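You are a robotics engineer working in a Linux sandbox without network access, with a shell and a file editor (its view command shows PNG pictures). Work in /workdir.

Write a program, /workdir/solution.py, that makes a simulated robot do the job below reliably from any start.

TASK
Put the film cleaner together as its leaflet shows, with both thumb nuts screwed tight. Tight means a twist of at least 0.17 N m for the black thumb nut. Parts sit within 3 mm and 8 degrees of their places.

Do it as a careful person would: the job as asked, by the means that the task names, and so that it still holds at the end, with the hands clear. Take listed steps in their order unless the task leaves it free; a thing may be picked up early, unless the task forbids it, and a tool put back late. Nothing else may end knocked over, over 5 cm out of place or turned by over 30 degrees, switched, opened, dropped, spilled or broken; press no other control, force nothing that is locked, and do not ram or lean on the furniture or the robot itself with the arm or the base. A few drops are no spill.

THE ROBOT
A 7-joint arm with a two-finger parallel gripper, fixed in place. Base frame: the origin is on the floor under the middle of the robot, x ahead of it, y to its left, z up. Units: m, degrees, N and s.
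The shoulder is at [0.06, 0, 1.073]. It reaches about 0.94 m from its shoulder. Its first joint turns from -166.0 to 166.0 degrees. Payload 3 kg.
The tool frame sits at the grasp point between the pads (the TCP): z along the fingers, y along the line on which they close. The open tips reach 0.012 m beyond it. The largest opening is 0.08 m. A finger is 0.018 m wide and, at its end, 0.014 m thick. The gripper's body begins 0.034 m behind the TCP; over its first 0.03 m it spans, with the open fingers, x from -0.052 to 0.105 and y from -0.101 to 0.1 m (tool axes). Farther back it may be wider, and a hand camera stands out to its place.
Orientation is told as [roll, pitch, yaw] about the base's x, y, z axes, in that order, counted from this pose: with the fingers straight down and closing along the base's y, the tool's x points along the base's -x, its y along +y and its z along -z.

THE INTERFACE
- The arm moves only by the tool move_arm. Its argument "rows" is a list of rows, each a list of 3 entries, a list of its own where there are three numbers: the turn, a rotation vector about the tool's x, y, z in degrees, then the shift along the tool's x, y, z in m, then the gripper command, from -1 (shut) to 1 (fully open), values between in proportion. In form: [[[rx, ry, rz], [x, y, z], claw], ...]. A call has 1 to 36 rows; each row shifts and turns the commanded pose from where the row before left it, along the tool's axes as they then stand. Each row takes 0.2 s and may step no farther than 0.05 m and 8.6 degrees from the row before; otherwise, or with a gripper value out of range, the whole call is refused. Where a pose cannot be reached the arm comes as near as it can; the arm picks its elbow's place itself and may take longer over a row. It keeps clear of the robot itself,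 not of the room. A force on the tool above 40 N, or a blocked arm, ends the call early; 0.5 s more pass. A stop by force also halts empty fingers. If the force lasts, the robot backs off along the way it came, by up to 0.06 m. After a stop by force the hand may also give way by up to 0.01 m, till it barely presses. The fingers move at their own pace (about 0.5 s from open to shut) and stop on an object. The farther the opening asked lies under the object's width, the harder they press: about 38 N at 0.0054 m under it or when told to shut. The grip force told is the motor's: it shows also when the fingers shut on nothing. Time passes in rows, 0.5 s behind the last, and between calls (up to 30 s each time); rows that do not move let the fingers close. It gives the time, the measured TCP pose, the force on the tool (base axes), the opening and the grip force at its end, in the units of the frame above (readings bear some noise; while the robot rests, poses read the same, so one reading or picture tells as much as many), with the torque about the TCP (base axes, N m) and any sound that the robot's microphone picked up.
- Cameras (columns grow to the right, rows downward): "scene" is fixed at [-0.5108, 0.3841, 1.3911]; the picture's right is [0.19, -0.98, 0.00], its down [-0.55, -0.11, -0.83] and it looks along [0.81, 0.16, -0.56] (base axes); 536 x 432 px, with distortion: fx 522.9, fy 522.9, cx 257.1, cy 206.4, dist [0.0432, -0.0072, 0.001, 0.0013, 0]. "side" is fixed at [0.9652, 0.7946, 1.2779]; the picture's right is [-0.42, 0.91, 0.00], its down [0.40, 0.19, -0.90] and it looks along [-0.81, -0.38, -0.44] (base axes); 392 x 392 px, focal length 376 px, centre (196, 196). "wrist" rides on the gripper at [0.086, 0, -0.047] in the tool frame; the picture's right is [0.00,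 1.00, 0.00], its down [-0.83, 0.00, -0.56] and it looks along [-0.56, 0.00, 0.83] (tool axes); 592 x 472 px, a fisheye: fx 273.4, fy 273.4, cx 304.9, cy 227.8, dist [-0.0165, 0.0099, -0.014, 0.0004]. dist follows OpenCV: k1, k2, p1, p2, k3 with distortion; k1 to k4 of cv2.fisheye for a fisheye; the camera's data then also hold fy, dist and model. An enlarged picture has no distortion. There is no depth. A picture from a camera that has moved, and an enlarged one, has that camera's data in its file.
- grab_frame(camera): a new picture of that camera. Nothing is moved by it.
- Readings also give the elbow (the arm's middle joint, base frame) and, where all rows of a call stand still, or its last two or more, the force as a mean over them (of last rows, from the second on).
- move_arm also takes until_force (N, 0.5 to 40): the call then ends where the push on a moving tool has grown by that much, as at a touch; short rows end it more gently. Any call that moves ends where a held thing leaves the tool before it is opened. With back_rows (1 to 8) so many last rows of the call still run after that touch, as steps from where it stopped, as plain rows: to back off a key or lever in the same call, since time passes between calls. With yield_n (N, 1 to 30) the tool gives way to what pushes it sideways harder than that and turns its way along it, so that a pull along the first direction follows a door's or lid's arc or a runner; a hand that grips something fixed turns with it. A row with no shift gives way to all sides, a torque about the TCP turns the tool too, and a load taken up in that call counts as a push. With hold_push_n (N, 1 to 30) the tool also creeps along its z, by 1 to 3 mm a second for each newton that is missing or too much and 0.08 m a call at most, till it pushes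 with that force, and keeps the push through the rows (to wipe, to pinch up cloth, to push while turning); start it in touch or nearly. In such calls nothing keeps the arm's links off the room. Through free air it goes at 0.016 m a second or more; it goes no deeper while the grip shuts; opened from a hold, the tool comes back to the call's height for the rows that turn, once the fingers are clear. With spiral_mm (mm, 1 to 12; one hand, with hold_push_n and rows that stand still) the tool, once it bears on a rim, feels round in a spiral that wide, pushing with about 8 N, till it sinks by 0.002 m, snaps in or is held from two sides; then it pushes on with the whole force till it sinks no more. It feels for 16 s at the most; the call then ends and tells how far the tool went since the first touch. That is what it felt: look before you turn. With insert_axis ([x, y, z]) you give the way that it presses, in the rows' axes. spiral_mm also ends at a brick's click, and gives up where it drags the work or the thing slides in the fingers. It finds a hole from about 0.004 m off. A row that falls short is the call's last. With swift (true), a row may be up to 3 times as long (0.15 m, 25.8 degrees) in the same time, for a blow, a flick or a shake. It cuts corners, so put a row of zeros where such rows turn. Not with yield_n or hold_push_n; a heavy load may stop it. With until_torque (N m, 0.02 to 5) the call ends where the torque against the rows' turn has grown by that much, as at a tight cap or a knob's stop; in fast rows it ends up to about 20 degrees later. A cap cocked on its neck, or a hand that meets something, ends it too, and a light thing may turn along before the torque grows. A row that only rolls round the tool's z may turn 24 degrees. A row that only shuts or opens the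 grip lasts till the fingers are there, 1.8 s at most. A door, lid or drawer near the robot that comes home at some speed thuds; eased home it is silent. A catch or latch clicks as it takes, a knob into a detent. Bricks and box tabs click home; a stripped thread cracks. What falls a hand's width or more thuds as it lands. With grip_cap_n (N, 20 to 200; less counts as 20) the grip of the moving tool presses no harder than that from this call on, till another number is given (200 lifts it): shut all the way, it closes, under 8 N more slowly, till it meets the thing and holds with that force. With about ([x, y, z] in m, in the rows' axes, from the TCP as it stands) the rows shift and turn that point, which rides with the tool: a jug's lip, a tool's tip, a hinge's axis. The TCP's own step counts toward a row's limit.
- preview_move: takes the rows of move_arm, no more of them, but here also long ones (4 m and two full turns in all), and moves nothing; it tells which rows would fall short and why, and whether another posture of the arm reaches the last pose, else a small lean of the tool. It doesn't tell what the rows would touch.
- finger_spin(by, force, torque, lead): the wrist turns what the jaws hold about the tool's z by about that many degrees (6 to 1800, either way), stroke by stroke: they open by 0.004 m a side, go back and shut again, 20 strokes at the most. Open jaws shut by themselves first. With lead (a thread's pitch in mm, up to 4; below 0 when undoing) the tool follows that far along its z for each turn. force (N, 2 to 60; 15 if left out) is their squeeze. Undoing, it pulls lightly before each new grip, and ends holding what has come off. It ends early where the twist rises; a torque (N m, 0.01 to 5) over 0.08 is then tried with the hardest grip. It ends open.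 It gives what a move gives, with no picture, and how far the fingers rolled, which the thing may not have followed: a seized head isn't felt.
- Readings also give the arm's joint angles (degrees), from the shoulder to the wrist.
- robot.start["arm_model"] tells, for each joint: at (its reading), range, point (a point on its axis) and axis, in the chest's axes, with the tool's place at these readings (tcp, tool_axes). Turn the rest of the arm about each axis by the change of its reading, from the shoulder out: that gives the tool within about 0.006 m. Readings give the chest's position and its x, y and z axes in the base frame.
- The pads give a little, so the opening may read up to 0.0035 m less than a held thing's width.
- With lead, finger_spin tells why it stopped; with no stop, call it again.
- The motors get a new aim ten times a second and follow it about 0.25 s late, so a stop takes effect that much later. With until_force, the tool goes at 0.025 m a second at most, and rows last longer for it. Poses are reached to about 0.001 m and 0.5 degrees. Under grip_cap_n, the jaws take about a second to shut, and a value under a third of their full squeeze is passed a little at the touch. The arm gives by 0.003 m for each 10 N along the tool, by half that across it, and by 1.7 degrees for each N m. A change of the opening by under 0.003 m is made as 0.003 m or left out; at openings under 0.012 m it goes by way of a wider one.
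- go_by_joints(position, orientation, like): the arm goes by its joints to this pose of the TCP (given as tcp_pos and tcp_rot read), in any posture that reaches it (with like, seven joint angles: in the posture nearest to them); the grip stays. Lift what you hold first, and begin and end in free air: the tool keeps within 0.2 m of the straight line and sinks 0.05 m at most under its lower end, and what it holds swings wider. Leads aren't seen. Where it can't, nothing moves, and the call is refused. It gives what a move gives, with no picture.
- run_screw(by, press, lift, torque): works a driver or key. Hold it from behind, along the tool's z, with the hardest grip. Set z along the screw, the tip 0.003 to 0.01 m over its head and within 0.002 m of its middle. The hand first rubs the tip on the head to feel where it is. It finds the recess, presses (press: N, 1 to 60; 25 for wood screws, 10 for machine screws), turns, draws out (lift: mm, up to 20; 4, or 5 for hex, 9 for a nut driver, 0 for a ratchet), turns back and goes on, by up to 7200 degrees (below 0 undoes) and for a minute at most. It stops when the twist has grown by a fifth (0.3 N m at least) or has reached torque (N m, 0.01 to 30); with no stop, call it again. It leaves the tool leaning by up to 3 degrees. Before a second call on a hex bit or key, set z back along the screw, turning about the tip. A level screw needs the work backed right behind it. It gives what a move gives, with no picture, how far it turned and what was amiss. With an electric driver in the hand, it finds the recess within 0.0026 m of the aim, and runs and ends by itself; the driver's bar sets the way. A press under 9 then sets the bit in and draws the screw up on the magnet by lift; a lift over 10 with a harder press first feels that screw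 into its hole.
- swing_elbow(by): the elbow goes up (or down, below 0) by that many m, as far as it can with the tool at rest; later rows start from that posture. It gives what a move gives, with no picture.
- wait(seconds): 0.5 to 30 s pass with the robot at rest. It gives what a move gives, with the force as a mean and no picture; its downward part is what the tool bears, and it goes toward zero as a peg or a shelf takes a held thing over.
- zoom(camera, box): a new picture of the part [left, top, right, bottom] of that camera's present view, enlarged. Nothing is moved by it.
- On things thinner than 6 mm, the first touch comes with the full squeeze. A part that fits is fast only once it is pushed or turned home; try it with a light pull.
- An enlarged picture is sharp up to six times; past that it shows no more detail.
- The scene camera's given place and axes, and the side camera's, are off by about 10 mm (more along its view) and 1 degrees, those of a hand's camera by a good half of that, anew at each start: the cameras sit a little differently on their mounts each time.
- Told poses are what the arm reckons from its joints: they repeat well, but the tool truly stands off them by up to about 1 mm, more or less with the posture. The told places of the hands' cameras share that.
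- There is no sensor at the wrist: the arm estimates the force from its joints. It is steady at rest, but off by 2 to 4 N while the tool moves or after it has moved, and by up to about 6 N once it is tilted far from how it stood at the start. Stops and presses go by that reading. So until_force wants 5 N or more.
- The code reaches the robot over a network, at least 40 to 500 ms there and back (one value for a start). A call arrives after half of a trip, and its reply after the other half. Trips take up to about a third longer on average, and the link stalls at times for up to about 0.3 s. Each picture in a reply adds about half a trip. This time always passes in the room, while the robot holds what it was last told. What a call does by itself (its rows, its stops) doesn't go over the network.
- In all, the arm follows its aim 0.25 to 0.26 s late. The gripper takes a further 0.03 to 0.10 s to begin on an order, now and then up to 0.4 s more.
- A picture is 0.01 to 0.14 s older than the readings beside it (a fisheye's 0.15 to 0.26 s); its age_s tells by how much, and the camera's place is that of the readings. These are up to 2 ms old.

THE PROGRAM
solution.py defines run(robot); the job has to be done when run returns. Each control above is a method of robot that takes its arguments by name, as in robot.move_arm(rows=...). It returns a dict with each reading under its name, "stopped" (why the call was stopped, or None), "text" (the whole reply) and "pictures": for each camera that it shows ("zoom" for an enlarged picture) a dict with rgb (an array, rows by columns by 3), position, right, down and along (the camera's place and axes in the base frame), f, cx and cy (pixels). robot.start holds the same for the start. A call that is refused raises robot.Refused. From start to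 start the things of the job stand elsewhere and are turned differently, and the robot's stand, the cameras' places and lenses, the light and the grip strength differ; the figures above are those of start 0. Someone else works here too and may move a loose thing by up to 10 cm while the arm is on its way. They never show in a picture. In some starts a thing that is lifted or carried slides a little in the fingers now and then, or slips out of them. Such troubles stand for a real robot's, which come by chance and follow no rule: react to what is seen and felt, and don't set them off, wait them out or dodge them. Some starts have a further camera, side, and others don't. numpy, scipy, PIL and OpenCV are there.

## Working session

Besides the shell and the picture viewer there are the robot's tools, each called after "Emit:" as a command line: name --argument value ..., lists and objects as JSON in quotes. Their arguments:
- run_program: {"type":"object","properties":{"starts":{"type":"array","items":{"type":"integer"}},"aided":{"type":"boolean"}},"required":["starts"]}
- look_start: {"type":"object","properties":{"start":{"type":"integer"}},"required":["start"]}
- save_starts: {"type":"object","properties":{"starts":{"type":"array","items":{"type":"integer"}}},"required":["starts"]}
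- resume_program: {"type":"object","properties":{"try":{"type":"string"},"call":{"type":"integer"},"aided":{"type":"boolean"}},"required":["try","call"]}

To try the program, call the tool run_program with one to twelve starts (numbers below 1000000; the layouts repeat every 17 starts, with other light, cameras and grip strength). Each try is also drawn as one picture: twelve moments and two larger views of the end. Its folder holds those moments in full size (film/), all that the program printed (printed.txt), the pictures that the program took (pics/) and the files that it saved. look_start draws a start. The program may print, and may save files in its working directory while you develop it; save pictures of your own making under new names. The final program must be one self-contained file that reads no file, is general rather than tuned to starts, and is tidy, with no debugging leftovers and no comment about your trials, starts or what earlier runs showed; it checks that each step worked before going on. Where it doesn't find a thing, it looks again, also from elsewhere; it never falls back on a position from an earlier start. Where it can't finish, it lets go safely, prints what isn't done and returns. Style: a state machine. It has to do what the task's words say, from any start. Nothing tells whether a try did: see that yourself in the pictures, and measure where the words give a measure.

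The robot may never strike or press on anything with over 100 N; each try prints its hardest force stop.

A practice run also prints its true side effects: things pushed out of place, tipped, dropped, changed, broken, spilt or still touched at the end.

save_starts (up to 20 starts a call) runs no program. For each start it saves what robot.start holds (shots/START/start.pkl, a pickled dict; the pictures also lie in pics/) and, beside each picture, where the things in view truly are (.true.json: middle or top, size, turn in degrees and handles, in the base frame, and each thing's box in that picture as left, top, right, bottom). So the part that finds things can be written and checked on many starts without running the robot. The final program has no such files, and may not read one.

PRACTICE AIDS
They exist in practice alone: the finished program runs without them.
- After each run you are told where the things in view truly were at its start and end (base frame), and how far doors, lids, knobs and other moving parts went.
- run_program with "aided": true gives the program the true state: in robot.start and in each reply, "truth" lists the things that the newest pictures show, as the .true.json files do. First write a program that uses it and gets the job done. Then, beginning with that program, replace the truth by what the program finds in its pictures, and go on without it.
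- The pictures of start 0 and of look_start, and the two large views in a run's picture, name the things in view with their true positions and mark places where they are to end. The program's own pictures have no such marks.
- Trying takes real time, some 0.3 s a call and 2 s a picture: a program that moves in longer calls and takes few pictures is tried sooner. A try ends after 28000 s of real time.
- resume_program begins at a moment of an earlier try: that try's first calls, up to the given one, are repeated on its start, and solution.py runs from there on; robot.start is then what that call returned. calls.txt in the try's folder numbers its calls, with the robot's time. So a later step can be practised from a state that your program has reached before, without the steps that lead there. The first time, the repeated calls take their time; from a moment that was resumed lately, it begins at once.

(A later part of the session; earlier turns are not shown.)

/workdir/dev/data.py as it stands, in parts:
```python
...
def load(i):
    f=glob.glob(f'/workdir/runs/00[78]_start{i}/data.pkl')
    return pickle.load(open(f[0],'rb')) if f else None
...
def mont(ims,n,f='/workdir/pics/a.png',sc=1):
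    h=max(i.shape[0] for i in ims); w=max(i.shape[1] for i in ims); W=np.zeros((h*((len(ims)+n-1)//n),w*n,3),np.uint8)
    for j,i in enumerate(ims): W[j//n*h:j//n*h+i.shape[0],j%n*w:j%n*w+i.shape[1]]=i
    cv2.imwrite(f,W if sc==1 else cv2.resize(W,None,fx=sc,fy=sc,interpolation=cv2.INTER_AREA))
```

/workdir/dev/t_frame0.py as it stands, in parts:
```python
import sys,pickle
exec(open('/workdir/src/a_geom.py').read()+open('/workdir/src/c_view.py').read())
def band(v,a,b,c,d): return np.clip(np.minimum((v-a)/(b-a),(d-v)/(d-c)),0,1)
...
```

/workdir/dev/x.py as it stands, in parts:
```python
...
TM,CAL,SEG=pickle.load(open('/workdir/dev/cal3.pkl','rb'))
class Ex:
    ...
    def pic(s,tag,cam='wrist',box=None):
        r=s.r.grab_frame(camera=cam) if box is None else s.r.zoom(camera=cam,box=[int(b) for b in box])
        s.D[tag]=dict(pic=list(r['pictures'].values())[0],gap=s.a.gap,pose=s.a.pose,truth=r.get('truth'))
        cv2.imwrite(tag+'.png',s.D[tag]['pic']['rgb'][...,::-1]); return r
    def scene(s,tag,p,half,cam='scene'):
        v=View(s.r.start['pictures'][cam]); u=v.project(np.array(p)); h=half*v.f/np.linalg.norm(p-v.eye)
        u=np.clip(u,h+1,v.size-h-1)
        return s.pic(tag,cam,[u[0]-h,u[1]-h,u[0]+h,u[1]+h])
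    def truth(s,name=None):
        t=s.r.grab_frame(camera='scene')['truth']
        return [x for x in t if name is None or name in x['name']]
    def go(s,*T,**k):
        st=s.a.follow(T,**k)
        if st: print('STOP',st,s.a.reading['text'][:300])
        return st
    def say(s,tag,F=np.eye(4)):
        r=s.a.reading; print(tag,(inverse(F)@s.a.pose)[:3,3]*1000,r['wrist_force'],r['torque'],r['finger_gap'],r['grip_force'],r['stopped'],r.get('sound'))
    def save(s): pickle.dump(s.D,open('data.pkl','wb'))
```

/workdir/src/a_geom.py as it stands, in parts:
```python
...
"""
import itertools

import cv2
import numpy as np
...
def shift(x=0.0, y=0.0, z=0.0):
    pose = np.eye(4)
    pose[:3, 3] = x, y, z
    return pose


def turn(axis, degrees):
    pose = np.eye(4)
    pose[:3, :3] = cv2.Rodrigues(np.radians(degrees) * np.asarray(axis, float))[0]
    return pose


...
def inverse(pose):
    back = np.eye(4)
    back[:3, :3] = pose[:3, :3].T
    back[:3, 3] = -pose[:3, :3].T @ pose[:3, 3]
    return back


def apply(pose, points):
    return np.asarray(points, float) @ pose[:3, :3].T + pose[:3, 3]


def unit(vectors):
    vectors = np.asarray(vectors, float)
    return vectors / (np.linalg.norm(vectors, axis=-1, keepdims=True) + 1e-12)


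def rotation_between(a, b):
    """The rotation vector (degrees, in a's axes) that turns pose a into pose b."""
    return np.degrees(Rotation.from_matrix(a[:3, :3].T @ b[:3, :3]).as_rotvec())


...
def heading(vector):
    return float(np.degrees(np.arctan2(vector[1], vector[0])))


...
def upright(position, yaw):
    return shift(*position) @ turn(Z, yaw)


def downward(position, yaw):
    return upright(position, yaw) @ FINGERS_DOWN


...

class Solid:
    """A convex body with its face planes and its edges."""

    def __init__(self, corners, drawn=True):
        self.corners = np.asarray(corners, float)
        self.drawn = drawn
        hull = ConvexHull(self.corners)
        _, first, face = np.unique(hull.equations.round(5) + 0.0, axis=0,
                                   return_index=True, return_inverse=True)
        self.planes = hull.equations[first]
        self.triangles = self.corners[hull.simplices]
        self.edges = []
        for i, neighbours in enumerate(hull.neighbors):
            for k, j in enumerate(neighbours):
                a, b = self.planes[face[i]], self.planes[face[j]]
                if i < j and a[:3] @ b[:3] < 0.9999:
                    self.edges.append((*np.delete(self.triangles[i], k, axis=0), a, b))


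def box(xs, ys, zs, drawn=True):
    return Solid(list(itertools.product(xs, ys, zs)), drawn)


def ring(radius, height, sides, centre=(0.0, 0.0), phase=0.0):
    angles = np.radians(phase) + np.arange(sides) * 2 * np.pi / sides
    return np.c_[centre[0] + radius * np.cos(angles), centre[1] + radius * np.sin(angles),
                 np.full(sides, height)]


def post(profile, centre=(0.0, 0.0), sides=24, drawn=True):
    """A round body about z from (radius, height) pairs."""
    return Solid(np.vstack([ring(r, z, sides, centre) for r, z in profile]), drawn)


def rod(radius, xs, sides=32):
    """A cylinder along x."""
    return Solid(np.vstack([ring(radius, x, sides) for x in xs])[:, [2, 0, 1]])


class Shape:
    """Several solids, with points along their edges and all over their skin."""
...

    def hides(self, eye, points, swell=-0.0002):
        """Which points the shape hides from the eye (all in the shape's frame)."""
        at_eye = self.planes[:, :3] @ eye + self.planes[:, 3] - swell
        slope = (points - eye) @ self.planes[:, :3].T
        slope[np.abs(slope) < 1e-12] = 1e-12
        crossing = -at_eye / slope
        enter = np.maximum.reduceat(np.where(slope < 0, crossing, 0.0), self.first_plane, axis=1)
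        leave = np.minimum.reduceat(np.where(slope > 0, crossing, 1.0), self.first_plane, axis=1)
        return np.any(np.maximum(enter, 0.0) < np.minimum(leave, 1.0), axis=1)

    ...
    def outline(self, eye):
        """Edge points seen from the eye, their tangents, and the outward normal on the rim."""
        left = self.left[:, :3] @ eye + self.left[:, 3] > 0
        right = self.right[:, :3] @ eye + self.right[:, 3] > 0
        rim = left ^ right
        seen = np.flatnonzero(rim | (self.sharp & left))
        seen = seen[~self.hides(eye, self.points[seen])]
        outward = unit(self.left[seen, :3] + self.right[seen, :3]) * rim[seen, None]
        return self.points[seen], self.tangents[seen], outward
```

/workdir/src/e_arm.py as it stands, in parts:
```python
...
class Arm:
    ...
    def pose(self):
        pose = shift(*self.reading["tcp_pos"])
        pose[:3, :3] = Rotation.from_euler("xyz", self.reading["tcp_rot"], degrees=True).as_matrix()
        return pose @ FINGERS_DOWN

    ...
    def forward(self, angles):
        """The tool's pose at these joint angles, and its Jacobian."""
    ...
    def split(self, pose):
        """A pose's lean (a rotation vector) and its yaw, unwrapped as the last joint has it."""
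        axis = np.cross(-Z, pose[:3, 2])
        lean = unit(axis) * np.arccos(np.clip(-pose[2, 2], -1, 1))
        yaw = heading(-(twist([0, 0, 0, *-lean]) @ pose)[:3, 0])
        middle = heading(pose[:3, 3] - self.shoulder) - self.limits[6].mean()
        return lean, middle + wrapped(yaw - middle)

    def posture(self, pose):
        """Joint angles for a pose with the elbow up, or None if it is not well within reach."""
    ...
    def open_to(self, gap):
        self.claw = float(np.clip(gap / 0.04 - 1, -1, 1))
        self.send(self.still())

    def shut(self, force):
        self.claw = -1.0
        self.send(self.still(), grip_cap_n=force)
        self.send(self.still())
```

View /workdir/pics/a.png

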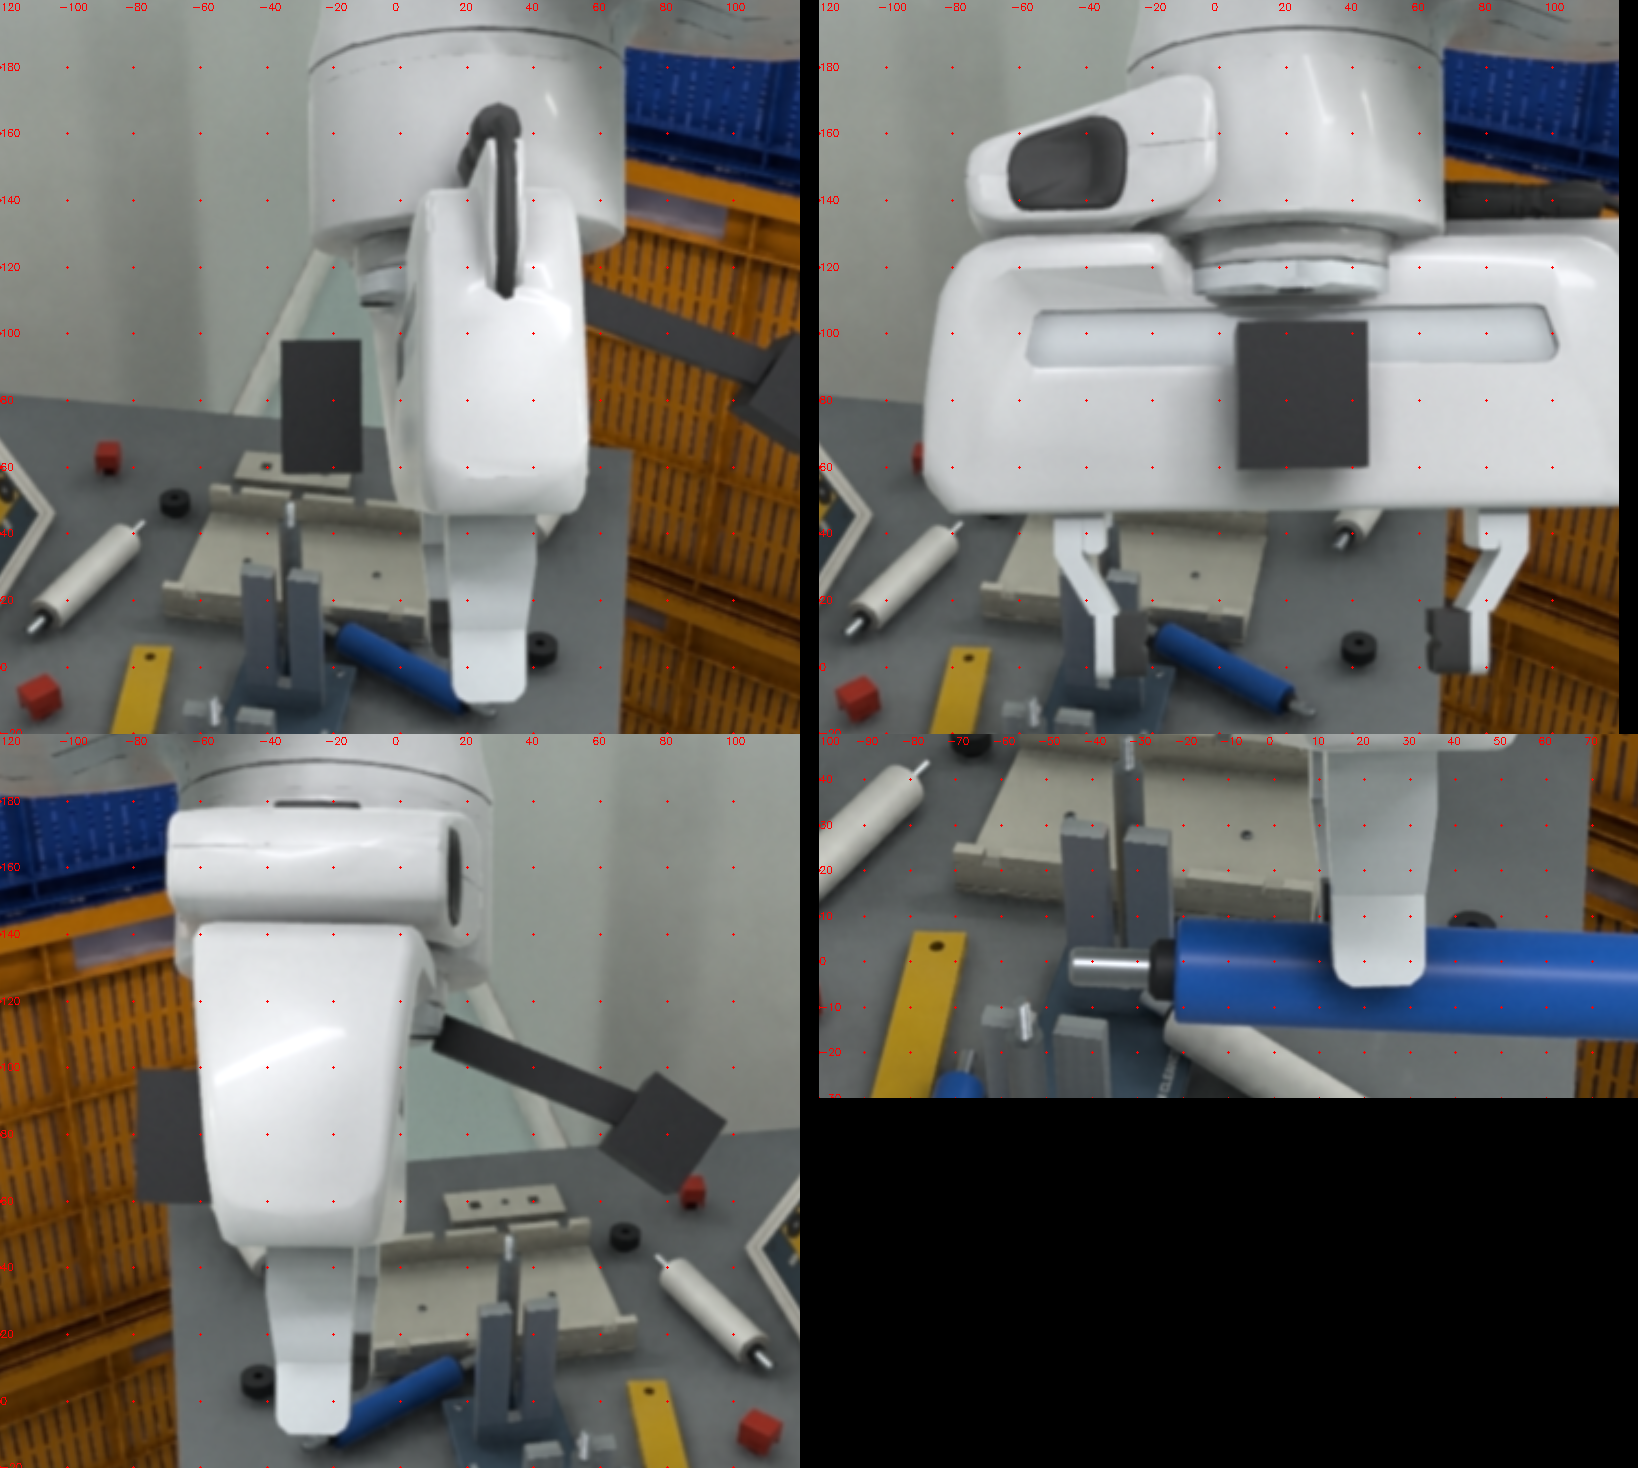

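```bash
cd /workdir
python3 - <<'E'
exec(open('/workdir/dev/data.py').read())
ims=[]
for i in (1,2,6,9,13,14):
    D={e['tag']:e for e in load(i)['D']}
    ims+=[D[t]['pic']['rgb'][...,::-1] for t in('s0','s1')]
mont(ims,4,sc=.8)
E
```

```text
(no output)
```

View /workdir/pics/a.png

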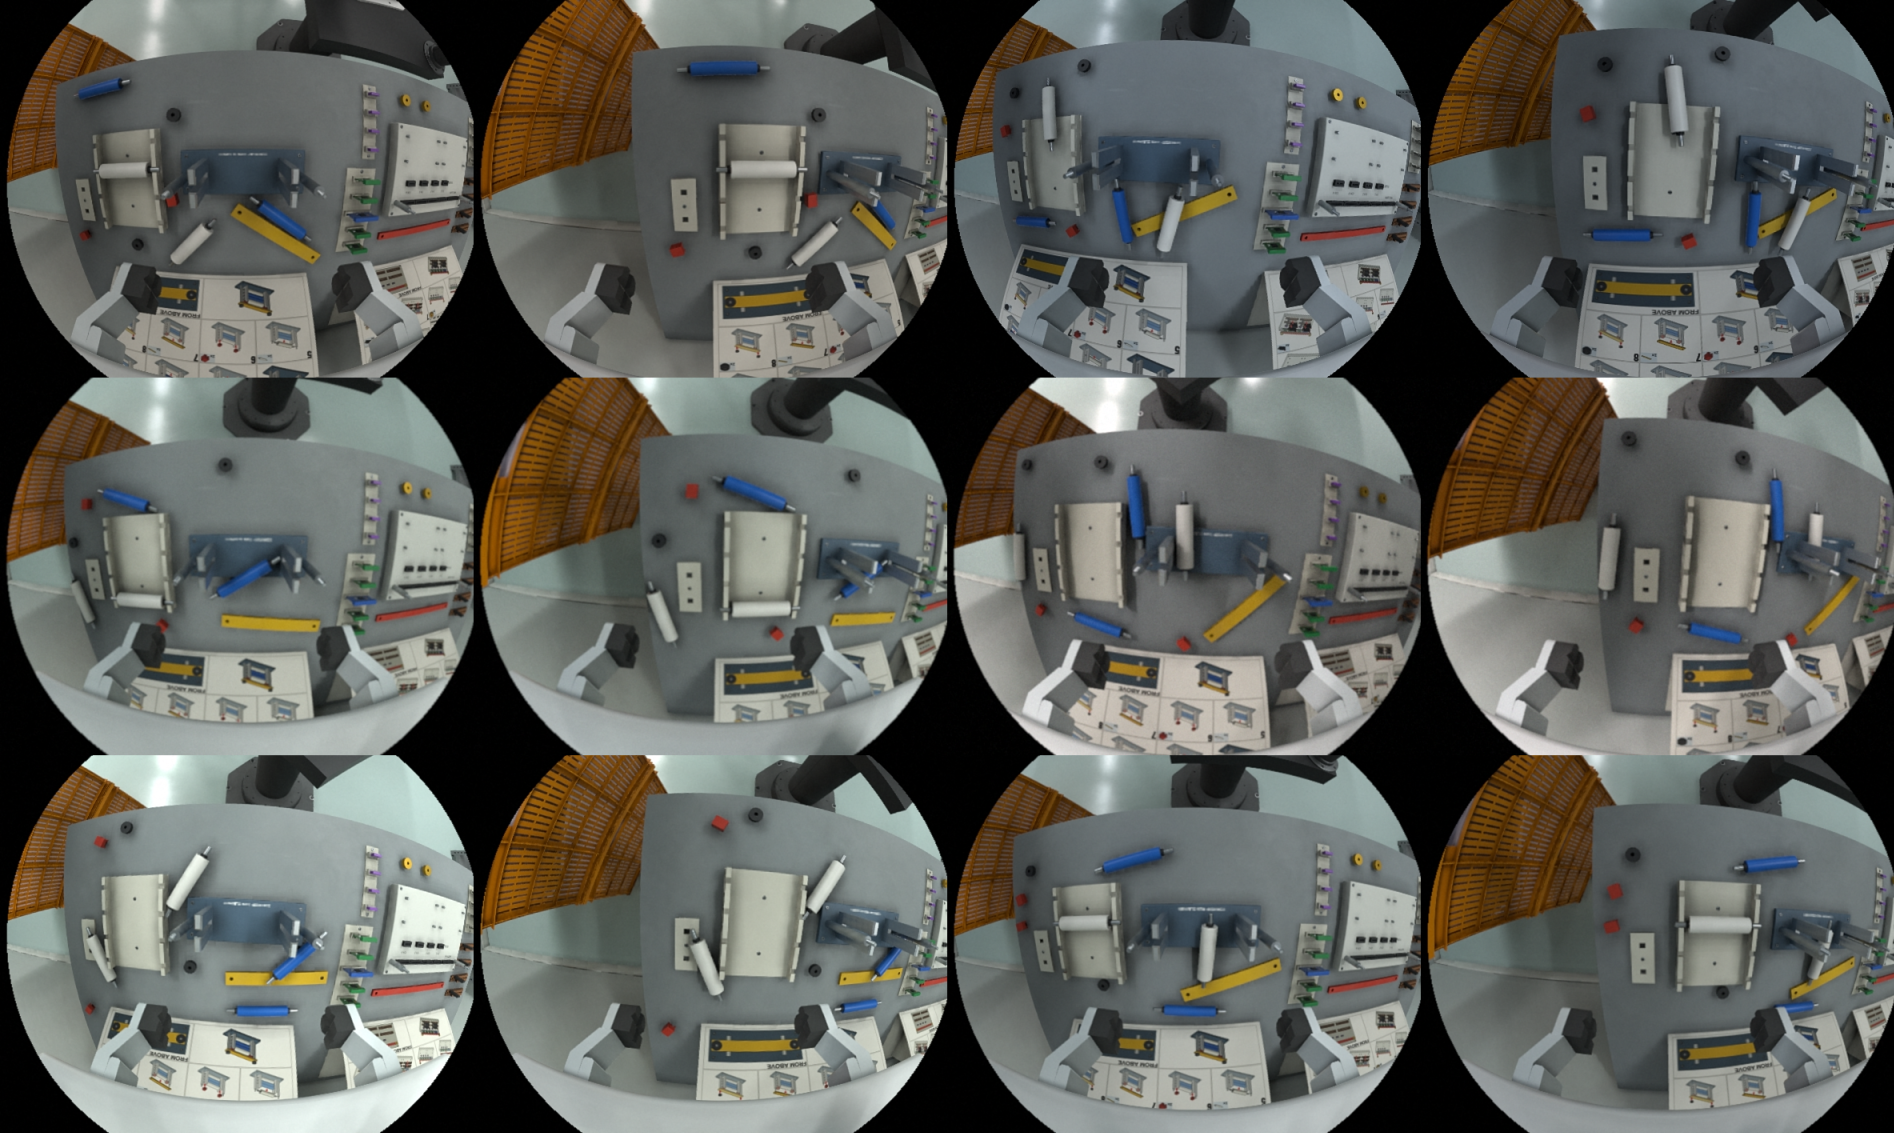

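```bash
cd /workdir && python3 - <<'E'
import re
s=open('src/a_geom.py').read()
s=s.replace('''import itertools

import cv2''','''import functools
import itertools
from collections import namedtuple

import cv2''')
old=s[s.index('class Solid:'):s.index('    def hides(')]
new='''class Solid:
    """A convex body with its face planes and its edges. A hollow one marks a hole's mouth."""

    def __init__(self, corners, drawn=True, hollow=False):
        self.corners = np.asarray(corners, float)
        self.drawn, self.hollow = drawn, hollow
        hull = ConvexHull(self.corners)
        _, first, face = np.unique(hull.equations.round(5) + 0.0, axis=0,
                                   return_index=True, return_inverse=True)
        self.planes = hull.equations[first]
        self.triangles = self.corners[hull.simplices]
        self.edges = []
        for i, neighbours in enumerate(hull.neighbors):
            for k, j in enumerate(neighbours):
                a, b = self.planes[face[i]], self.planes[face[j]]
                if i < j and a[:3] @ b[:3] < 0.9999:
                    self.edges.append((*np.delete(self.triangles[i], k, axis=0), a, b))


def corners(xs, ys, zs):
    return list(itertools.product(xs, ys, zs))


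def both(half):
    return -half, half


def box(xs, ys, zs, drawn=True):
    return Solid(corners(xs, ys, zs), drawn)


def ring(radius, height, sides, centre=(0.0, 0.0)):
    angles = np.arange(sides) * 2 * np.pi / sides
    return np.c_[centre[0] + radius * np.cos(angles), centre[1] + radius * np.sin(angles),
                 np.full(sides, height)]


def post(profile, centre=(0.0, 0.0), sides=24, hollow=False):
    """A round body about z from (radius, height) pairs."""
    return Solid(np.vstack([ring(r, z, sides, centre) for r, z in profile]), hollow=hollow)


def mouth(radius, height, centre=(0.0, 0.0)):
    return post([(radius, height - 1e-4), (radius, height + 1e-4)], centre, 16, hollow=True)


def rod(radius, xs, sides=32):
    """A cylinder along x."""
    return Solid(np.vstack([ring(radius, x, sides) for x in xs])[:, [2, 0, 1]])


class Shape:
    """Several solids, with points along their edges and all over their skin."""

    def __init__(self, solids, spacing=0.002):
        self.solids, self.spacing = solids, spacing
        self.corners = np.vstack([s.corners for s in solids])
        self.low, self.high = self.corners.min(axis=0), self.corners.max(axis=0)
        self.planes = np.vstack([s.planes for s in solids])
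        self.first_plane = np.cumsum([0] + [len(s.planes) for s in solids[:-1]])
        rows = []
        for solid in solids:
            for a, b, left, right in solid.edges if solid.drawn else []:
                count = max(1, round(np.linalg.norm(b - a) / spacing))
                rows += [np.r_[a + (b - a) * (k + 0.5) / count, unit(b - a), left, right,
                               -1 if solid.hollow else 1] for k in range(count)]
        rows = np.reshape(rows, (-1, 15))
        self.points, self.tangents, self.left, self.right, self.sense = np.split(
            rows, [3, 6, 10, 14], axis=1)
        self.sharp = np.sum(self.left[:, :3] * self.right[:, :3], axis=1) < 0.84

    @functools.cached_property
    def skin(self):
        points = []
        for a, b, c in np.vstack([s.triangles for s in self.solids]):
            n = int(np.linalg.norm([b - a, c - a, c - b], axis=1).max() / self.spacing) + 1
            i, j = np.triu_indices(n + 1)
            points.append(a + np.outer(i / n, b - a) + np.outer(1 - j / n, c - a))
        points = np.vstack(points)
        return points[np.unique(np.round(points / (2 * self.spacing)), axis=0, return_index=True)[1]]

'''
s=s.replace(old,new)
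s=s.replace("outward = unit(self.left[seen, :3] + self.right[seen, :3]) * rim[seen, None]","outward = unit(self.left[seen, :3] + self.right[seen, :3]) * (rim[:, None] * self.sense)[seen]")
open('src/a_geom.py','w').write(s)
E
cat > src/b_models.py <<'E'


# ---------------------------------------------------------------- the kit, the bench and the hand

STUD_X, STUD_TOP, PILLAR_TOP = 0.088, 0.148, 0.130
UPRIGHT_X, UPRIGHT_TOP, SLOT_FLOOR, BASE_TOP = 0.062, 0.1155, 0.027, 0.010
PAD_MIDDLE = 0.0027


def frame_shape():
    """The frame, from the bench top under its middle; x runs from upright to upright."""
    solids = [box(both(0.104), both(0.0376), (0.0, BASE_TOP))]
    for end in (-1, 1):
        xs = (end * 0.057, end * 0.067)
        for side in (-1, 1):
            stem = corners(xs, (side * 0.00435, side * 0.024), (BASE_TOP, 0.1125))
            tip = corners((end * 0.059, end * 0.065), (side * 0.00635, side * 0.024), [UPRIGHT_TOP])
            solids.append(Solid(stem + tip))
        centre = (end * STUD_X, 0.0)
        solids += [box(xs, both(0.005), (BASE_TOP, SLOT_FLOOR), drawn=False),
                   post([(0.007, BASE_TOP), (0.007, PILLAR_TOP)], centre),
                   post([(0.003, PILLAR_TOP), (0.003, STUD_TOP - 0.002), (0.002, STUD_TOP)], centre, 16)]
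    return Shape(solids)


def roll_shape(radius):
    return Shape([rod(radius, both(0.050)), rod(0.0062, both(0.056), 16), rod(0.004, both(0.072), 16)])


@functools.cache
def hand_shape(gap, margin=0.0):
    """The gripper with its camera, in the tool frame; all but the fingers swell by the margin."""
    camera = [(0.072, -0.058), (0.090, -0.045), (0.108, -0.064), (0.089, -0.080)]
    boom = [(0.025, -0.099), (0.025, -0.087), (0.082, -0.074), (0.078, -0.062)]
    bodies = [corners(both(0.020), both(0.104), [-0.034]) + corners(both(0.027), both(0.104), [-0.108])
              + corners(both(0.033), both(0.030), [-0.090]),
              corners(both(0.046), both(0.108), (-0.106, -0.170)),
              corners((-0.052, -0.025), both(0.018), (-0.043, -0.080)),
              [(x, y, z) for x, z in camera for y in both(0.013)],
              [(x, y, z) for x, z in boom for y in both(0.006)]]
    swell = np.array(corners(*[both(margin)] * 3))
    solids = [Solid((np.array(body)[:, None] + swell).reshape(-1, 3), drawn=False) for body in bodies]
    for side in (-1, 1):
        def across(*ys):
            return [side * (gap / 2 + y) for y in ys]
        pad = (corners(both(0.009), across(0.0, 0.0145), (-0.0065, 0.009))
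               + corners(both(0.0065), across(0.0, 0.0145), [0.0115]))
        shank = (corners(both(0.009), across(0.008, 0.016), [-0.0065])
                 + corners(both(0.0105), across(0.010, 0.027), (-0.024, -0.036)))
        solids += [Solid(pad, drawn=False), Solid(shank, drawn=False)]
    return Shape(solids)


FRAME = frame_shape()

# What is screwed to the bench beside the frame, in the frame's axes: tray, plate, racks.
FITTINGS = Shape([box((0.143, 0.277), (-0.077, 0.108), (0.0, 0.004)),
                  box((0.143, 0.152), (-0.077, 0.108), (0.0, 0.024)),
                  box((0.268, 0.277), (-0.077, 0.108), (0.0, 0.024)),
                  box((0.310, 0.350), (0.010, 0.100), (0.0, 0.004)),
                  box((-0.257, -0.190), (-0.007, 0.168), (0.0, 0.050)),
                  box((-0.252, -0.221), (-0.165, -0.025), (0.0, 0.026))], 0.003)
BENCH_X, BENCH_Y = (-0.30, 0.42), (-0.215, 0.42)

# The leaflet on its stand, from the middle of its lower edge.
LEAFLET = Shape([Solid(corners(both(0.210), (0.0, 0.193), [0.0])
                       + corners(both(0.210), [0.190], [0.265]))], 0.005)

# A way to pinch a part: the axis along which the jaws close, and the pads' middle on the part.
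Pinch = namedtuple("Pinch", "axis width spot cost")
# A way for a part to lie on the bench, how many turnings it is from the right way up, and how
# far off it may be set down (degrees).
Rest = namedtuple("Rest", "pose turnings slack")
Kind = namedtuple("Kind", "name colour count shape pinches rests symmetries")


def roll_kind(colour, radius):
    pinches = [Pinch(turn(X, lean)[:3, 1], 2 * radius, along * X + turn(X, lean)[:3, 2] * high,
                     0.01 * abs(lean) + 30 * abs(along) + 200 * high)
               for lean in (0, -15, 15, -30, 30)
               for along in (0.0, -0.012, 0.012, -0.021, 0.021, -0.032, 0.032, -0.041, 0.041)
               for high in (0.0, 0.003)]
    symmetries = [turn(Z, yaw) @ turn(X, lean) for yaw in (0, 180) for lean in range(-60, 61, 5)]
    return Kind(f"{colour} roll", colour, 2, roll_shape(radius), pinches,
                [Rest(shift(z=radius), 0, 0)], symmetries)


def block_kind():
    shape = Shape([box(both(0.0085), both(0.011), (0.0, 0.012)),
                   box((0.0055, 0.0085), both(0.011), (-0.006, 0.0)),
                   box((-0.0085, -0.0055), both(0.011), (-0.006, 0.0)),
                   box(both(0.004), both(0.004), (-0.012, 0.0))])
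    pinches = [Pinch(axis, width, aside * np.cross(axis, Z) + high * Z,
                     150 * abs(aside) + 100 * abs(high - 0.010))
               for axis, width in ((Y, 0.022), (X, 0.017))
               for aside in (0.0, -0.005, 0.005, -0.009, 0.009) for high in (0.010, 0.013, 0.006, 0.0)]
    rests = [Rest(shift(z=0.012), 0, 0), Rest(shift(z=0.012) @ turn(X, 180), 2, 15)]
    for sign in (-1, 1):
        rests += [Rest(shift(z=0.0085) @ turn(Y, sign * 90), 1, 15),
                  Rest(shift(z=0.011) @ turn(X, sign * 90), 1, 15),
                  Rest(shift(z=0.0115) @ turn(X, sign * 38), 1, None)]
    return Kind("pressure block", "red", 2, shape, pinches, rests, [turn(Z, 0), turn(Z, 180)])


def bridge_kind():
    shape = Shape([box(both(0.099), both(0.013), both(0.004))]
                  + [mouth(0.0035, z, (x, 0.0)) for x in both(STUD_X) for z in both(0.004)])
    pinches = [Pinch(Y, 0.026, np.array([along, 0.0, high]), 20 * abs(along) + 200 * (high - 0.006))
               for along in (-0.015, 0.015, -0.03, 0.03, -0.05, 0.05) for high in (0.006, 0.008)]
    return Kind("bridge", "yellow", 1, shape, pinches, [Rest(shift(z=0.004), 0, 0)],
                [turn(Z, 0), turn(Z, 180)])


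def nut_kind():
    shape = Shape([post([(0.012, -0.0025), (0.012, 0.0075)], sides=12),
                   post([(0.007, -0.0075), (0.007, -0.0025)], sides=12)])
    pinches = [Pinch(turn(Z, yaw)[:3, 1], 0.024, turn(Z, yaw)[:3, 0] * aside + high * Z,
                     150 * abs(aside) + 100 * abs(high - 0.006))
               for yaw in range(15, 180, 30) for aside in (0.0, -0.006, 0.006)
               for high in (0.006, 0.009, 0.002, -0.003)]
    rests = [Rest(shift(z=0.0075), 0, 20), Rest(shift(z=0.0075) @ turn(X, 180), 2, None)]
    rests += [Rest(shift(z=0.0116) @ turn(X, 90) @ turn(Z, yaw), 1, 8) for yaw in range(15, 360, 30)]
    return Kind("thumb nut", "black", 2, shape, pinches, rests,
                [turn(Z, yaw) for yaw in range(0, 360, 30)])


WHITE_ROLL, BLUE_ROLL = roll_kind("white", 0.013), roll_kind("blue", 0.011)
BLOCK, BRIDGE, NUT = block_kind(), bridge_kind(), nut_kind()
ROLLS = (WHITE_ROLL, BLUE_ROLL)
KINDS = (*ROLLS, BRIDGE, BLOCK, NUT)

Part = namedtuple("Part", "kind pose")

# The leaflet's steps: each part with its place on the frame.
STEPS = [Part(WHITE_ROLL, shift(z=0.031)), Part(BLUE_ROLL, shift(z=0.055)),
         Part(BLUE_ROLL, shift(z=0.077)), Part(WHITE_ROLL, shift(z=0.101)),
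         Part(BLOCK, shift(-UPRIGHT_X, 0.0, 0.117)), Part(BLOCK, shift(UPRIGHT_X, 0.0, 0.117)),
         Part(BRIDGE, shift(z=PILLAR_TOP + 0.004)),
         Part(NUT, shift(-STUD_X, 0.0, 0.1455)), Part(NUT, shift(STUD_X, 0.0, 0.1455))]
E
cat > solution.py <<'E'
exec(open('/workdir/dev/x.py').read())
def run(robot):
    e=Ex(robot); a=e.a; F=CAL[11][1]
    T=robot.start['truth']
    def find(name,k=0):
        L=sorted([t for t in e.truth(name) if abs(apply(inverse(F),t['centre'])[2])<.04],key=lambda t:np.linalg.norm(np.array(t['centre'])-a.shoulder)); t=L[k]
        return upright(t['centre'],t['yaw'])
    def hi(T,z=.21): return shift(0,0,F[2,3]+z-T[2,3])@T
    def home(): e.go(hi(a.aim),F@downward([.2,-.2,.35],90))
    def pick(P,spot,w,want):
        opts=[P@downward(spot,y)@shift(0,0,-PAD_MIDDLE) for y in (0,180)] if want is None else [P@downward(spot,want)@shift(0,0,-PAD_MIDDLE)]
        opts=[G for G in opts if a.posture(G) is not None]
        G=max(opts,key=lambda G:np.linalg.norm(apply(G,[.1,0,0])[:2]-F[:2,3]))
        a.open_to(w+.012); e.go(hi(a.aim),hi(G),G@shift(0,0,-.04)); e.go(G,stride=.005,until_force=8); a.shut(30); e.say('shut',F); e.go(hi(G)); return inverse(P)@G
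    def side(tag,p,h=.09): e.scene(tag,apply(F,p),h)
    def place(tag,goal,g,w,above):
        G=goal@g; H=shift(0,0,above)@G
        print('posture',a.posture(G))
        e.go(hi(H,max(.21,H[2,3]-F[2,3])),H); e.pic(tag+'_w'); st=e.go(G,stride=.003,until_force=8); e.say(tag,F); print((inverse(F)@a.pose@inverse(g))[:3,3]*1000); side(tag+'_s',[0,0,.08],.13); e.pic(tag+'_x')
        return st
    home()
    for n,(kind,seat) in enumerate(STEPS):
        if kind in ROLLS:
            P=find(kind.colour+' adh' if kind is WHITE_ROLL else 'blue tacky'); g=pick(P,[0,0,0],kind.pinches[0].width,None)
            best=None
            for sym in kind.symmetries:
                G=F@seat@shift(0,0,.005)@sym@g; z=inverse(F)@G
                if abs(z[1,2]-np.sin(np.radians(35)))<.01 and z[0,0]<0: best=sym
            place('r%d'%n,F@seat@shift(0,0,[.012,.002,.002,.002][n])@best,g,0,.135-seat[2,3]); a.open_to(kind.pinches[0].width+.008); e.say('open',F); e.go(a.aim@shift(0,0,-.1),stride=.02)
        elif kind is BLOCK:
            P=find('red'); g=pick(P,[0,0,.010],.022,None)
            sym=[s for s in kind.symmetries if (seat@s@g)[0,0]<0][0]
            place('b%d'%n,F@seat@shift(0,0,-.003)@sym,g,0,.025); a.open_to(.030); e.say('open',F); e.go(a.aim@shift(0,0,-.06),stride=.02)
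        elif kind is BRIDGE:
            P=find('yellow'); g=pick(P,[0,0,.006],.026,None)
            sym=[s for s in kind.symmetries if (seat@s@g)[0,0]<0][0]
            place('y%d'%n,F@seat@shift(0,0,-.003)@sym,g,0,.028); a.open_to(.034); e.say('open',F); e.go(a.aim@shift(0,0,-.06),stride=.02)
        else: break
        home(); side('done%d'%n,[0,0,.08],.13)
        for t in e.truth(kind.colour): print(t['name'],apply(inverse(F),t['centre'])*1000,t['yaw'],t['tilt'])
    e.save()
E
sed -i 's/if kind in ROLLS:/if any(kind is k for k in ROLLS):/' solution.py; python3 -c "
exec(open('/workdir/dev/data.py').read()); print(len(FRAME.skin),len(FITTINGS.skin),len(LEAFLET.skin),len(WHITE_ROLL.shape.skin),len(hand_shape(.03,.003).planes))"
```

```text
4953 3834 4036 1062 87
```

Emit:
run_program --starts '[11]' --aided true

```text
start 11: the program crashed; ended at 42 s after 19 calls; force stops 0; side effects: none; picture: runs/010_start11/film.png
truly, at the start (base frame, m): white adhesive roll middle [0.26, 0.451, 0.762], turned 0.0 degrees; blue tacky roll middle [0.263, 0.635, 0.751], turned 25.0 degrees; blue tacky roll middle [0.245, 0.308, 0.751], turned -170.0 degrees; white adhesive roll middle [0.053, 0.535, 0.753], turned 29.0 degrees; red pressure block middle [0.39, 0.374, 0.752], turned 96.0 degrees; red pressure block middle [0.439, 0.592, 0.752], turned 167.0 degrees; yellow bridge middle [0.024, 0.599, 0.744], turned 14.0 degrees; black thumb nut middle [0.411, 0.687, 0.747], turned 46.0 degrees; black thumb nut middle [0.342, 0.333, 0.747], turned -79.0 degrees; green driver card middle [-0.172, 0.471, 0.766], turned 0.0 degrees; green driver card middle [-0.172, 0.505, 0.766], turned 0.0 degrees; purple blade fuse middle [-0.185, 0.416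, 0.755], turned 0.0 degrees; purple blade fuse middle [-0.185, 0.382, 0.755], turned 0.0 degrees; blue pattern card middle [-0.172, 0.539, 0.766], turned 0.0 degrees; purple blade fuse middle [-0.185, 0.348, 0.755], turned 0.0 degrees; purple blade fuse middle [-0.185, 0.314, 0.755], turned 0.0 degrees
truly, at the end (base frame, m): white adhesive roll middle [0.048, 0.46, 0.77], turned -180.0 degrees; blue tacky roll middle [0.263, 0.635, 0.751], turned 25.0 degrees; blue tacky roll middle [0.245, 0.308, 0.751], turned -170.0 degrees; white adhesive roll middle [0.053, 0.535, 0.753], turned 29.0 degrees; red pressure block middle [0.39, 0.374, 0.752], turned 96.0 degrees; red pressure block middle [0.439, 0.592, 0.752], turned 167.0 degrees; yellow bridge middle [0.024, 0.599, 0.744], turned 14.0 degrees; black thumb nut middle [0.411, 0.687, 0.747], turned 46.0 degrees; black thumb nut middle [0.342, 0.333, 0.747], turned -79.0 degrees
shut [210.3079  -9.4976  25.4705] [-0.3, -0.8, 1.1] [0.1, -0.13, 0.25] 0.025 29.3 None None
posture None
STOP fell short t: 30.8
tcp_pos: [0.0497, 0.4582, 0.8453]
tcp_rot: [34.5, 0.3, 0.0]
wrist_force: [1.0, -3.1, 0.7]
torque: [-0.04, 0.0, 0.08]
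finger_gap: 0.025
grip_force: 29.2
joint angles: [97.9, 18.2, -6.7, 160.5, -1.9, -33.1, 94.3]
elbow: [0.0448, 0.1759, 1.3479]
out of reach, approached as far as the arm can: r
r0 [  0.3996  -2.3369 105.4705] [1.0, -3.1, 0.7] [-0.04, 0.0, 0.08] 0.025 29.2 None None
[  0.3862  -0.8076 103.2454]
open [ -0.101   -1.8375 105.8705] [0.3, -3.4, 0.2] [-0.11, 0.13, 0.01] 0.0343 1.4 None None
white adhesive roll [-1.3024 -0.5388 30.1705] -180.0 106
white adhesive roll [ 3.6121 74.4668 13.1705] 29.0 122
Traceback (most recent call last):
  File "solution.py", line 24, in run
    P=find(kind.colour+' adh' if kind is WHITE_ROLL else 'blue tacky'); g=pick(P,[0,0,0],kind.pinches[0].width,None)
                                                                          ~~~~^^^^^^^^^^^^^^^^^^^^^^^^^^^^^^^^^^^^^^
  File "solution.py", line 13, in pick
    G=max(opts,key=lambda G:np.linalg.norm(apply(G,[.1,0,0])[:2]-F[:2,3]))
ValueError: max() iterable argument is empty
```

```bash
cd /workdir && python3 - <<'E'
exec(open('/workdir/dev/data.py').read())
s=load(11)['start']; print(s['arm_model'])
TM,CAL,SEG=pickle.load(open('/workdir/dev/cal3.pkl','rb'))
for i in CAL: print(i,apply(inverse(CAL[i][1]),[.06,0,1.073]))
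E
cat runs/010_start11/printed.txt | head -20; grep -h "out of reach" -r runs/010_start11/ --include=*.txt | head
```

```text
{'at': [62.6, -28.9, 29.51, 140.92, 15.21, 65.56, 82.49], 'range': [[-164.0, 164.0], [-99.0, 99.0], [-164.0, 164.0], [6.0, 174.0], [-164.0, 164.0], [-33.0, 179.0], [-209.0, 119.0]], 'point': [[0.06, 0.0, 0.0], [0.06, 0.0, 0.0], [-0.0103, -0.1356, 0.2767], [-0.0174, -0.0611, 0.3114], [0.0107, 0.321, 0.2246], [0.0107, 0.321, 0.2246], [0.0221, 0.4081, 0.1175]], 'axis': [[0.0, 0.0, 1.0], [-0.8878, 0.4602, 0.0], [-0.2224, -0.429, 0.8755], [-0.9711, 0.0176, -0.238], [0.1179, 0.9023, -0.4146], [-0.9915, 0.1299, 0.0007], [-0.0008, -0.0008, -1.0]], 'slides': [False, False, False, False, False, False, False], 'tcp': [0.022, 0.408, 0.0175], 'tool_axes': [[-1.0, -0.0008, 0.0008], [-0.0008, 1.0, -0.0008], [-0.0008, -0.0008, -1.0]]}
0 [-0.0387 -0.5607  0.3332]
1 [-0.24   -0.4605  0.3329]
2 [-0.1409 -0.5186  0.3325]
3 [-0.0391 -0.4588  0.3329]
4 [-0.1401 -0.4592  0.3332]
5 [ 0.2427 -0.5185  0.3331]
6 [-0.04   -0.6114  0.3321]
7 [-0.0895 -0.5109  0.333 ]
8 [-0.157  -0.4661  0.333 ]
9 [ 0.143  -0.5172  0.3328]
10 [-0.09   -0.561   0.3332]
11 [ 0.0112 -0.4605  0.3332]
13 [-0.0562 -0.5186  0.3329]
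14 [-0.0398 -0.5608  0.3334]
15 [-0.0397 -0.5608  0.3329]
16 [-0.041  -0.5107  0.3327]
shut [210.3079  -9.4976  25.4705] [-0.3, -0.8, 1.1] [0.1, -0.13, 0.25] 0.025 29.3 None None
posture None
STOP fell short t: 30.8
tcp_pos: [0.0497, 0.4582, 0.8453]
tcp_rot: [34.5, 0.3, 0.0]
wrist_force: [1.0, -3.1, 0.7]
torque: [-0.04, 0.0, 0.08]
finger_gap: 0.025
grip_force: 29.2
joint angles: [97.9, 18.2, -6.7, 160.5, -1.9, -33.1, 94.3]
elbow: [0.0448, 0.1759, 1.3479]
out of reach, approached as far as the arm can: r
r0 [  0.3996  -2.3369 105.4705] [1.0, -3.1, 0.7] [-0.04, 0.0, 0.08] 0.025 29.2 None None
[  0.3862  -0.8076 103.2454]
open [ -0.101   -1.8375 105.8705] [0.3, -3.4, 0.2] [-0.11, 0.13, 0.01] 0.0343 1.4 None None
white adhesive roll [-1.3024 -0.5388 30.1705] -180.0 106
white adhesive roll [ 3.6121 74.4668 13.1705] 29.0 122
Traceback (most recent call last):
out of reach, approached as far as the arm can: r
```

```bash
cd /workdir && cat > dev/t_ik.py <<'E'
exec(open('/workdir/dev/data.py').read())
class R: start=load(11)['start']
a=Arm(R)
def post(pose,j3=0):
    self=a
    bearing = heading(pose[:3, 3] - self.shoulder)
    angles = np.array([bearing, 25.0, j3, 105.0, 0.0, 50.0, bearing - self.split(pose)[1]])
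    for it in range(25):
        tool, jacobian = self.forward(angles)
        error = np.r_[pose[:3, 3] - tool[:3, 3], tool[:3, :3] @ np.radians(rotation_between(tool, pose))]
        if np.abs(error).max() < 5e-4: return it,angles.round(1)
        jacobian[:, 2] = 0.0
        step = np.linalg.solve(jacobian.T @ jacobian + 2e-5 * np.eye(7), jacobian.T @ error)
        angles = angles + np.degrees(step) / max(1.0, np.abs(step).max() / 0.5)
    return 'no',angles.round(1),error
for r in (.25,.28,.3,.33,.36,.4,.45,.5,.6,.7,.78,.8):
    print(r,post(downward([.06,r,.753],90)),post(downward([.06,r,.95],90)))
for r in (.46,.51,.56,.61):
    for ph in(-30,30): print(r,ph,post(shift(.06,r,.775)@turn(X,ph)@downward([0,0,0],0)))
for ph in (0,15,30): print(post(shift(.06,.4,.753)@turn(Y,ph)@downward([0,0,0],90)))
E
python3 dev/t_ik.py
```

```text
0.25 (5, array([ 90.1,  16.4,   0. , 176.6,   0.3, -13. ,  -0.1])) (5, array([ 90. , -48.9,   0. , 179.3,  -0.1,  49.7,   0.1]))
0.28 (5, array([ 90.1,  16.6,   0. , 172.2,   0.3,  -8.8,  -0.2])) (5, array([ 90. , -39.8,   0. , 174.5,  -0.1,  45.3,   0.1]))
0.3 (5, array([ 90.1,  17.1,   0. , 169.1,   0.5,  -6.2,  -0.3])) (4, array([ 90. , -34.6,   0. , 171.3,  -0.1,  43.4,   0.1]))
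0.33 (4, array([ 90.3,  18.2,   0. , 164.4,   1.3,  -2.6,  -0.9])) (4, array([ 90. , -27.6,   0. , 166.3,  -0.1,  41.3,   0.1]))
0.36 (4, array([ 88.9,  19.7,   0. , 159.5,  -4.2,   0.9,   3.2])) (4, array([ 90. , -21.4,   0. , 161.2,  -0.1,  40.2,   0.1]))
0.4 (4, array([ 89.9,  22. ,   0. , 152.7,  -0.5,   5.3,   0.5])) (3, array([ 90. , -14.2,   0. , 154.4,  -0.1,  39.8,   0.1]))
0.45 (4, array([ 89.9,  25.6,   0. , 143.9,  -0.3,  10.6,   0.2])) (3, array([ 90. ,  -5.8,   0. , 145.3,  -0.1,  40.5,   0.1]))
0.5 (3, array([ 89.9,  29.6,   0. , 134.5,  -0.2,  15.9,   0.2])) (3, array([ 90. ,   1.9,   0. , 135.9,  -0.1,  42.2,   0.1]))
0.6 (3, array([ 90. ,  39.4,   0. , 113.6,  -0.1,  27. ,   0.1])) (2, array([ 90. ,  16.9,   0. , 114.9,  -0.1,  48.3,   0.1]))
0.7 (3, array([90. , 52.5,  0. , 87.2, -0.1, 40.3,  0.1])) (2, array([90. , 33.4,  0. , 88.7, -0.1, 57.9,  0.1]))
0.78 (4, array([90. , 70.5,  0. , 52.7, -0.1, 56.9,  0.1])) (3, array([90. , 52.6,  0. , 55.7, -0. , 71.7,  0. ]))
0.8 ('no', array([90. , 87.3,  0. , 21.4, -0. , 71.3,  0. ]), array([ 0.    ,  0.0018, -0.0003, -0.0001, -0.    , -0.    ])) (4, array([90. , 63. ,  0. , 37.1, -0. , 80. ,  0. ]))
0.46 -30 (3, array([ 90. ,  31.5,   0. , 120.7,   0.1,  57.8,  90. ]))
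0.46 30 (5, array([ 90. ,  31.2,   0. , 154.2,  -0.1, -35.4,  90.1]))
0.51 -30 (3, array([ 90. ,  37.4,   0. , 109.3,   0.1,  63.4,  90. ]))
0.51 30 (4, array([ 90. ,  33.1,   0. , 146. ,  -0.1, -29. ,  90.1]))
0.56 -30 (3, array([90. , 44.2,  0. , 96.3,  0.1, 69.5, 90. ]))
0.56 30 (4, array([ 89.9,  35.7,   0. , 137.2,  -0.2, -22.9,  90.2]))
0.61 -30 (3, array([90. , 52.4,  0. , 80.7,  0.1, 76.9, 90. ]))
0.61 30 (4, array([ 89.9,  39.2,   0. , 127.8,  -0.2, -16.9,  90.2]))
(4, array([ 89.9,  22. ,   0. , 152.7,  -0.5,   5.3,   0.5]))
(5, array([ 92.4,  22.4,   0. , 147.1,  57.2,  17.9, -53.3]))
(5, array([ 84.7,  23.7,   0. , 143.7,  64.7,  33.3, -66.6]))
```

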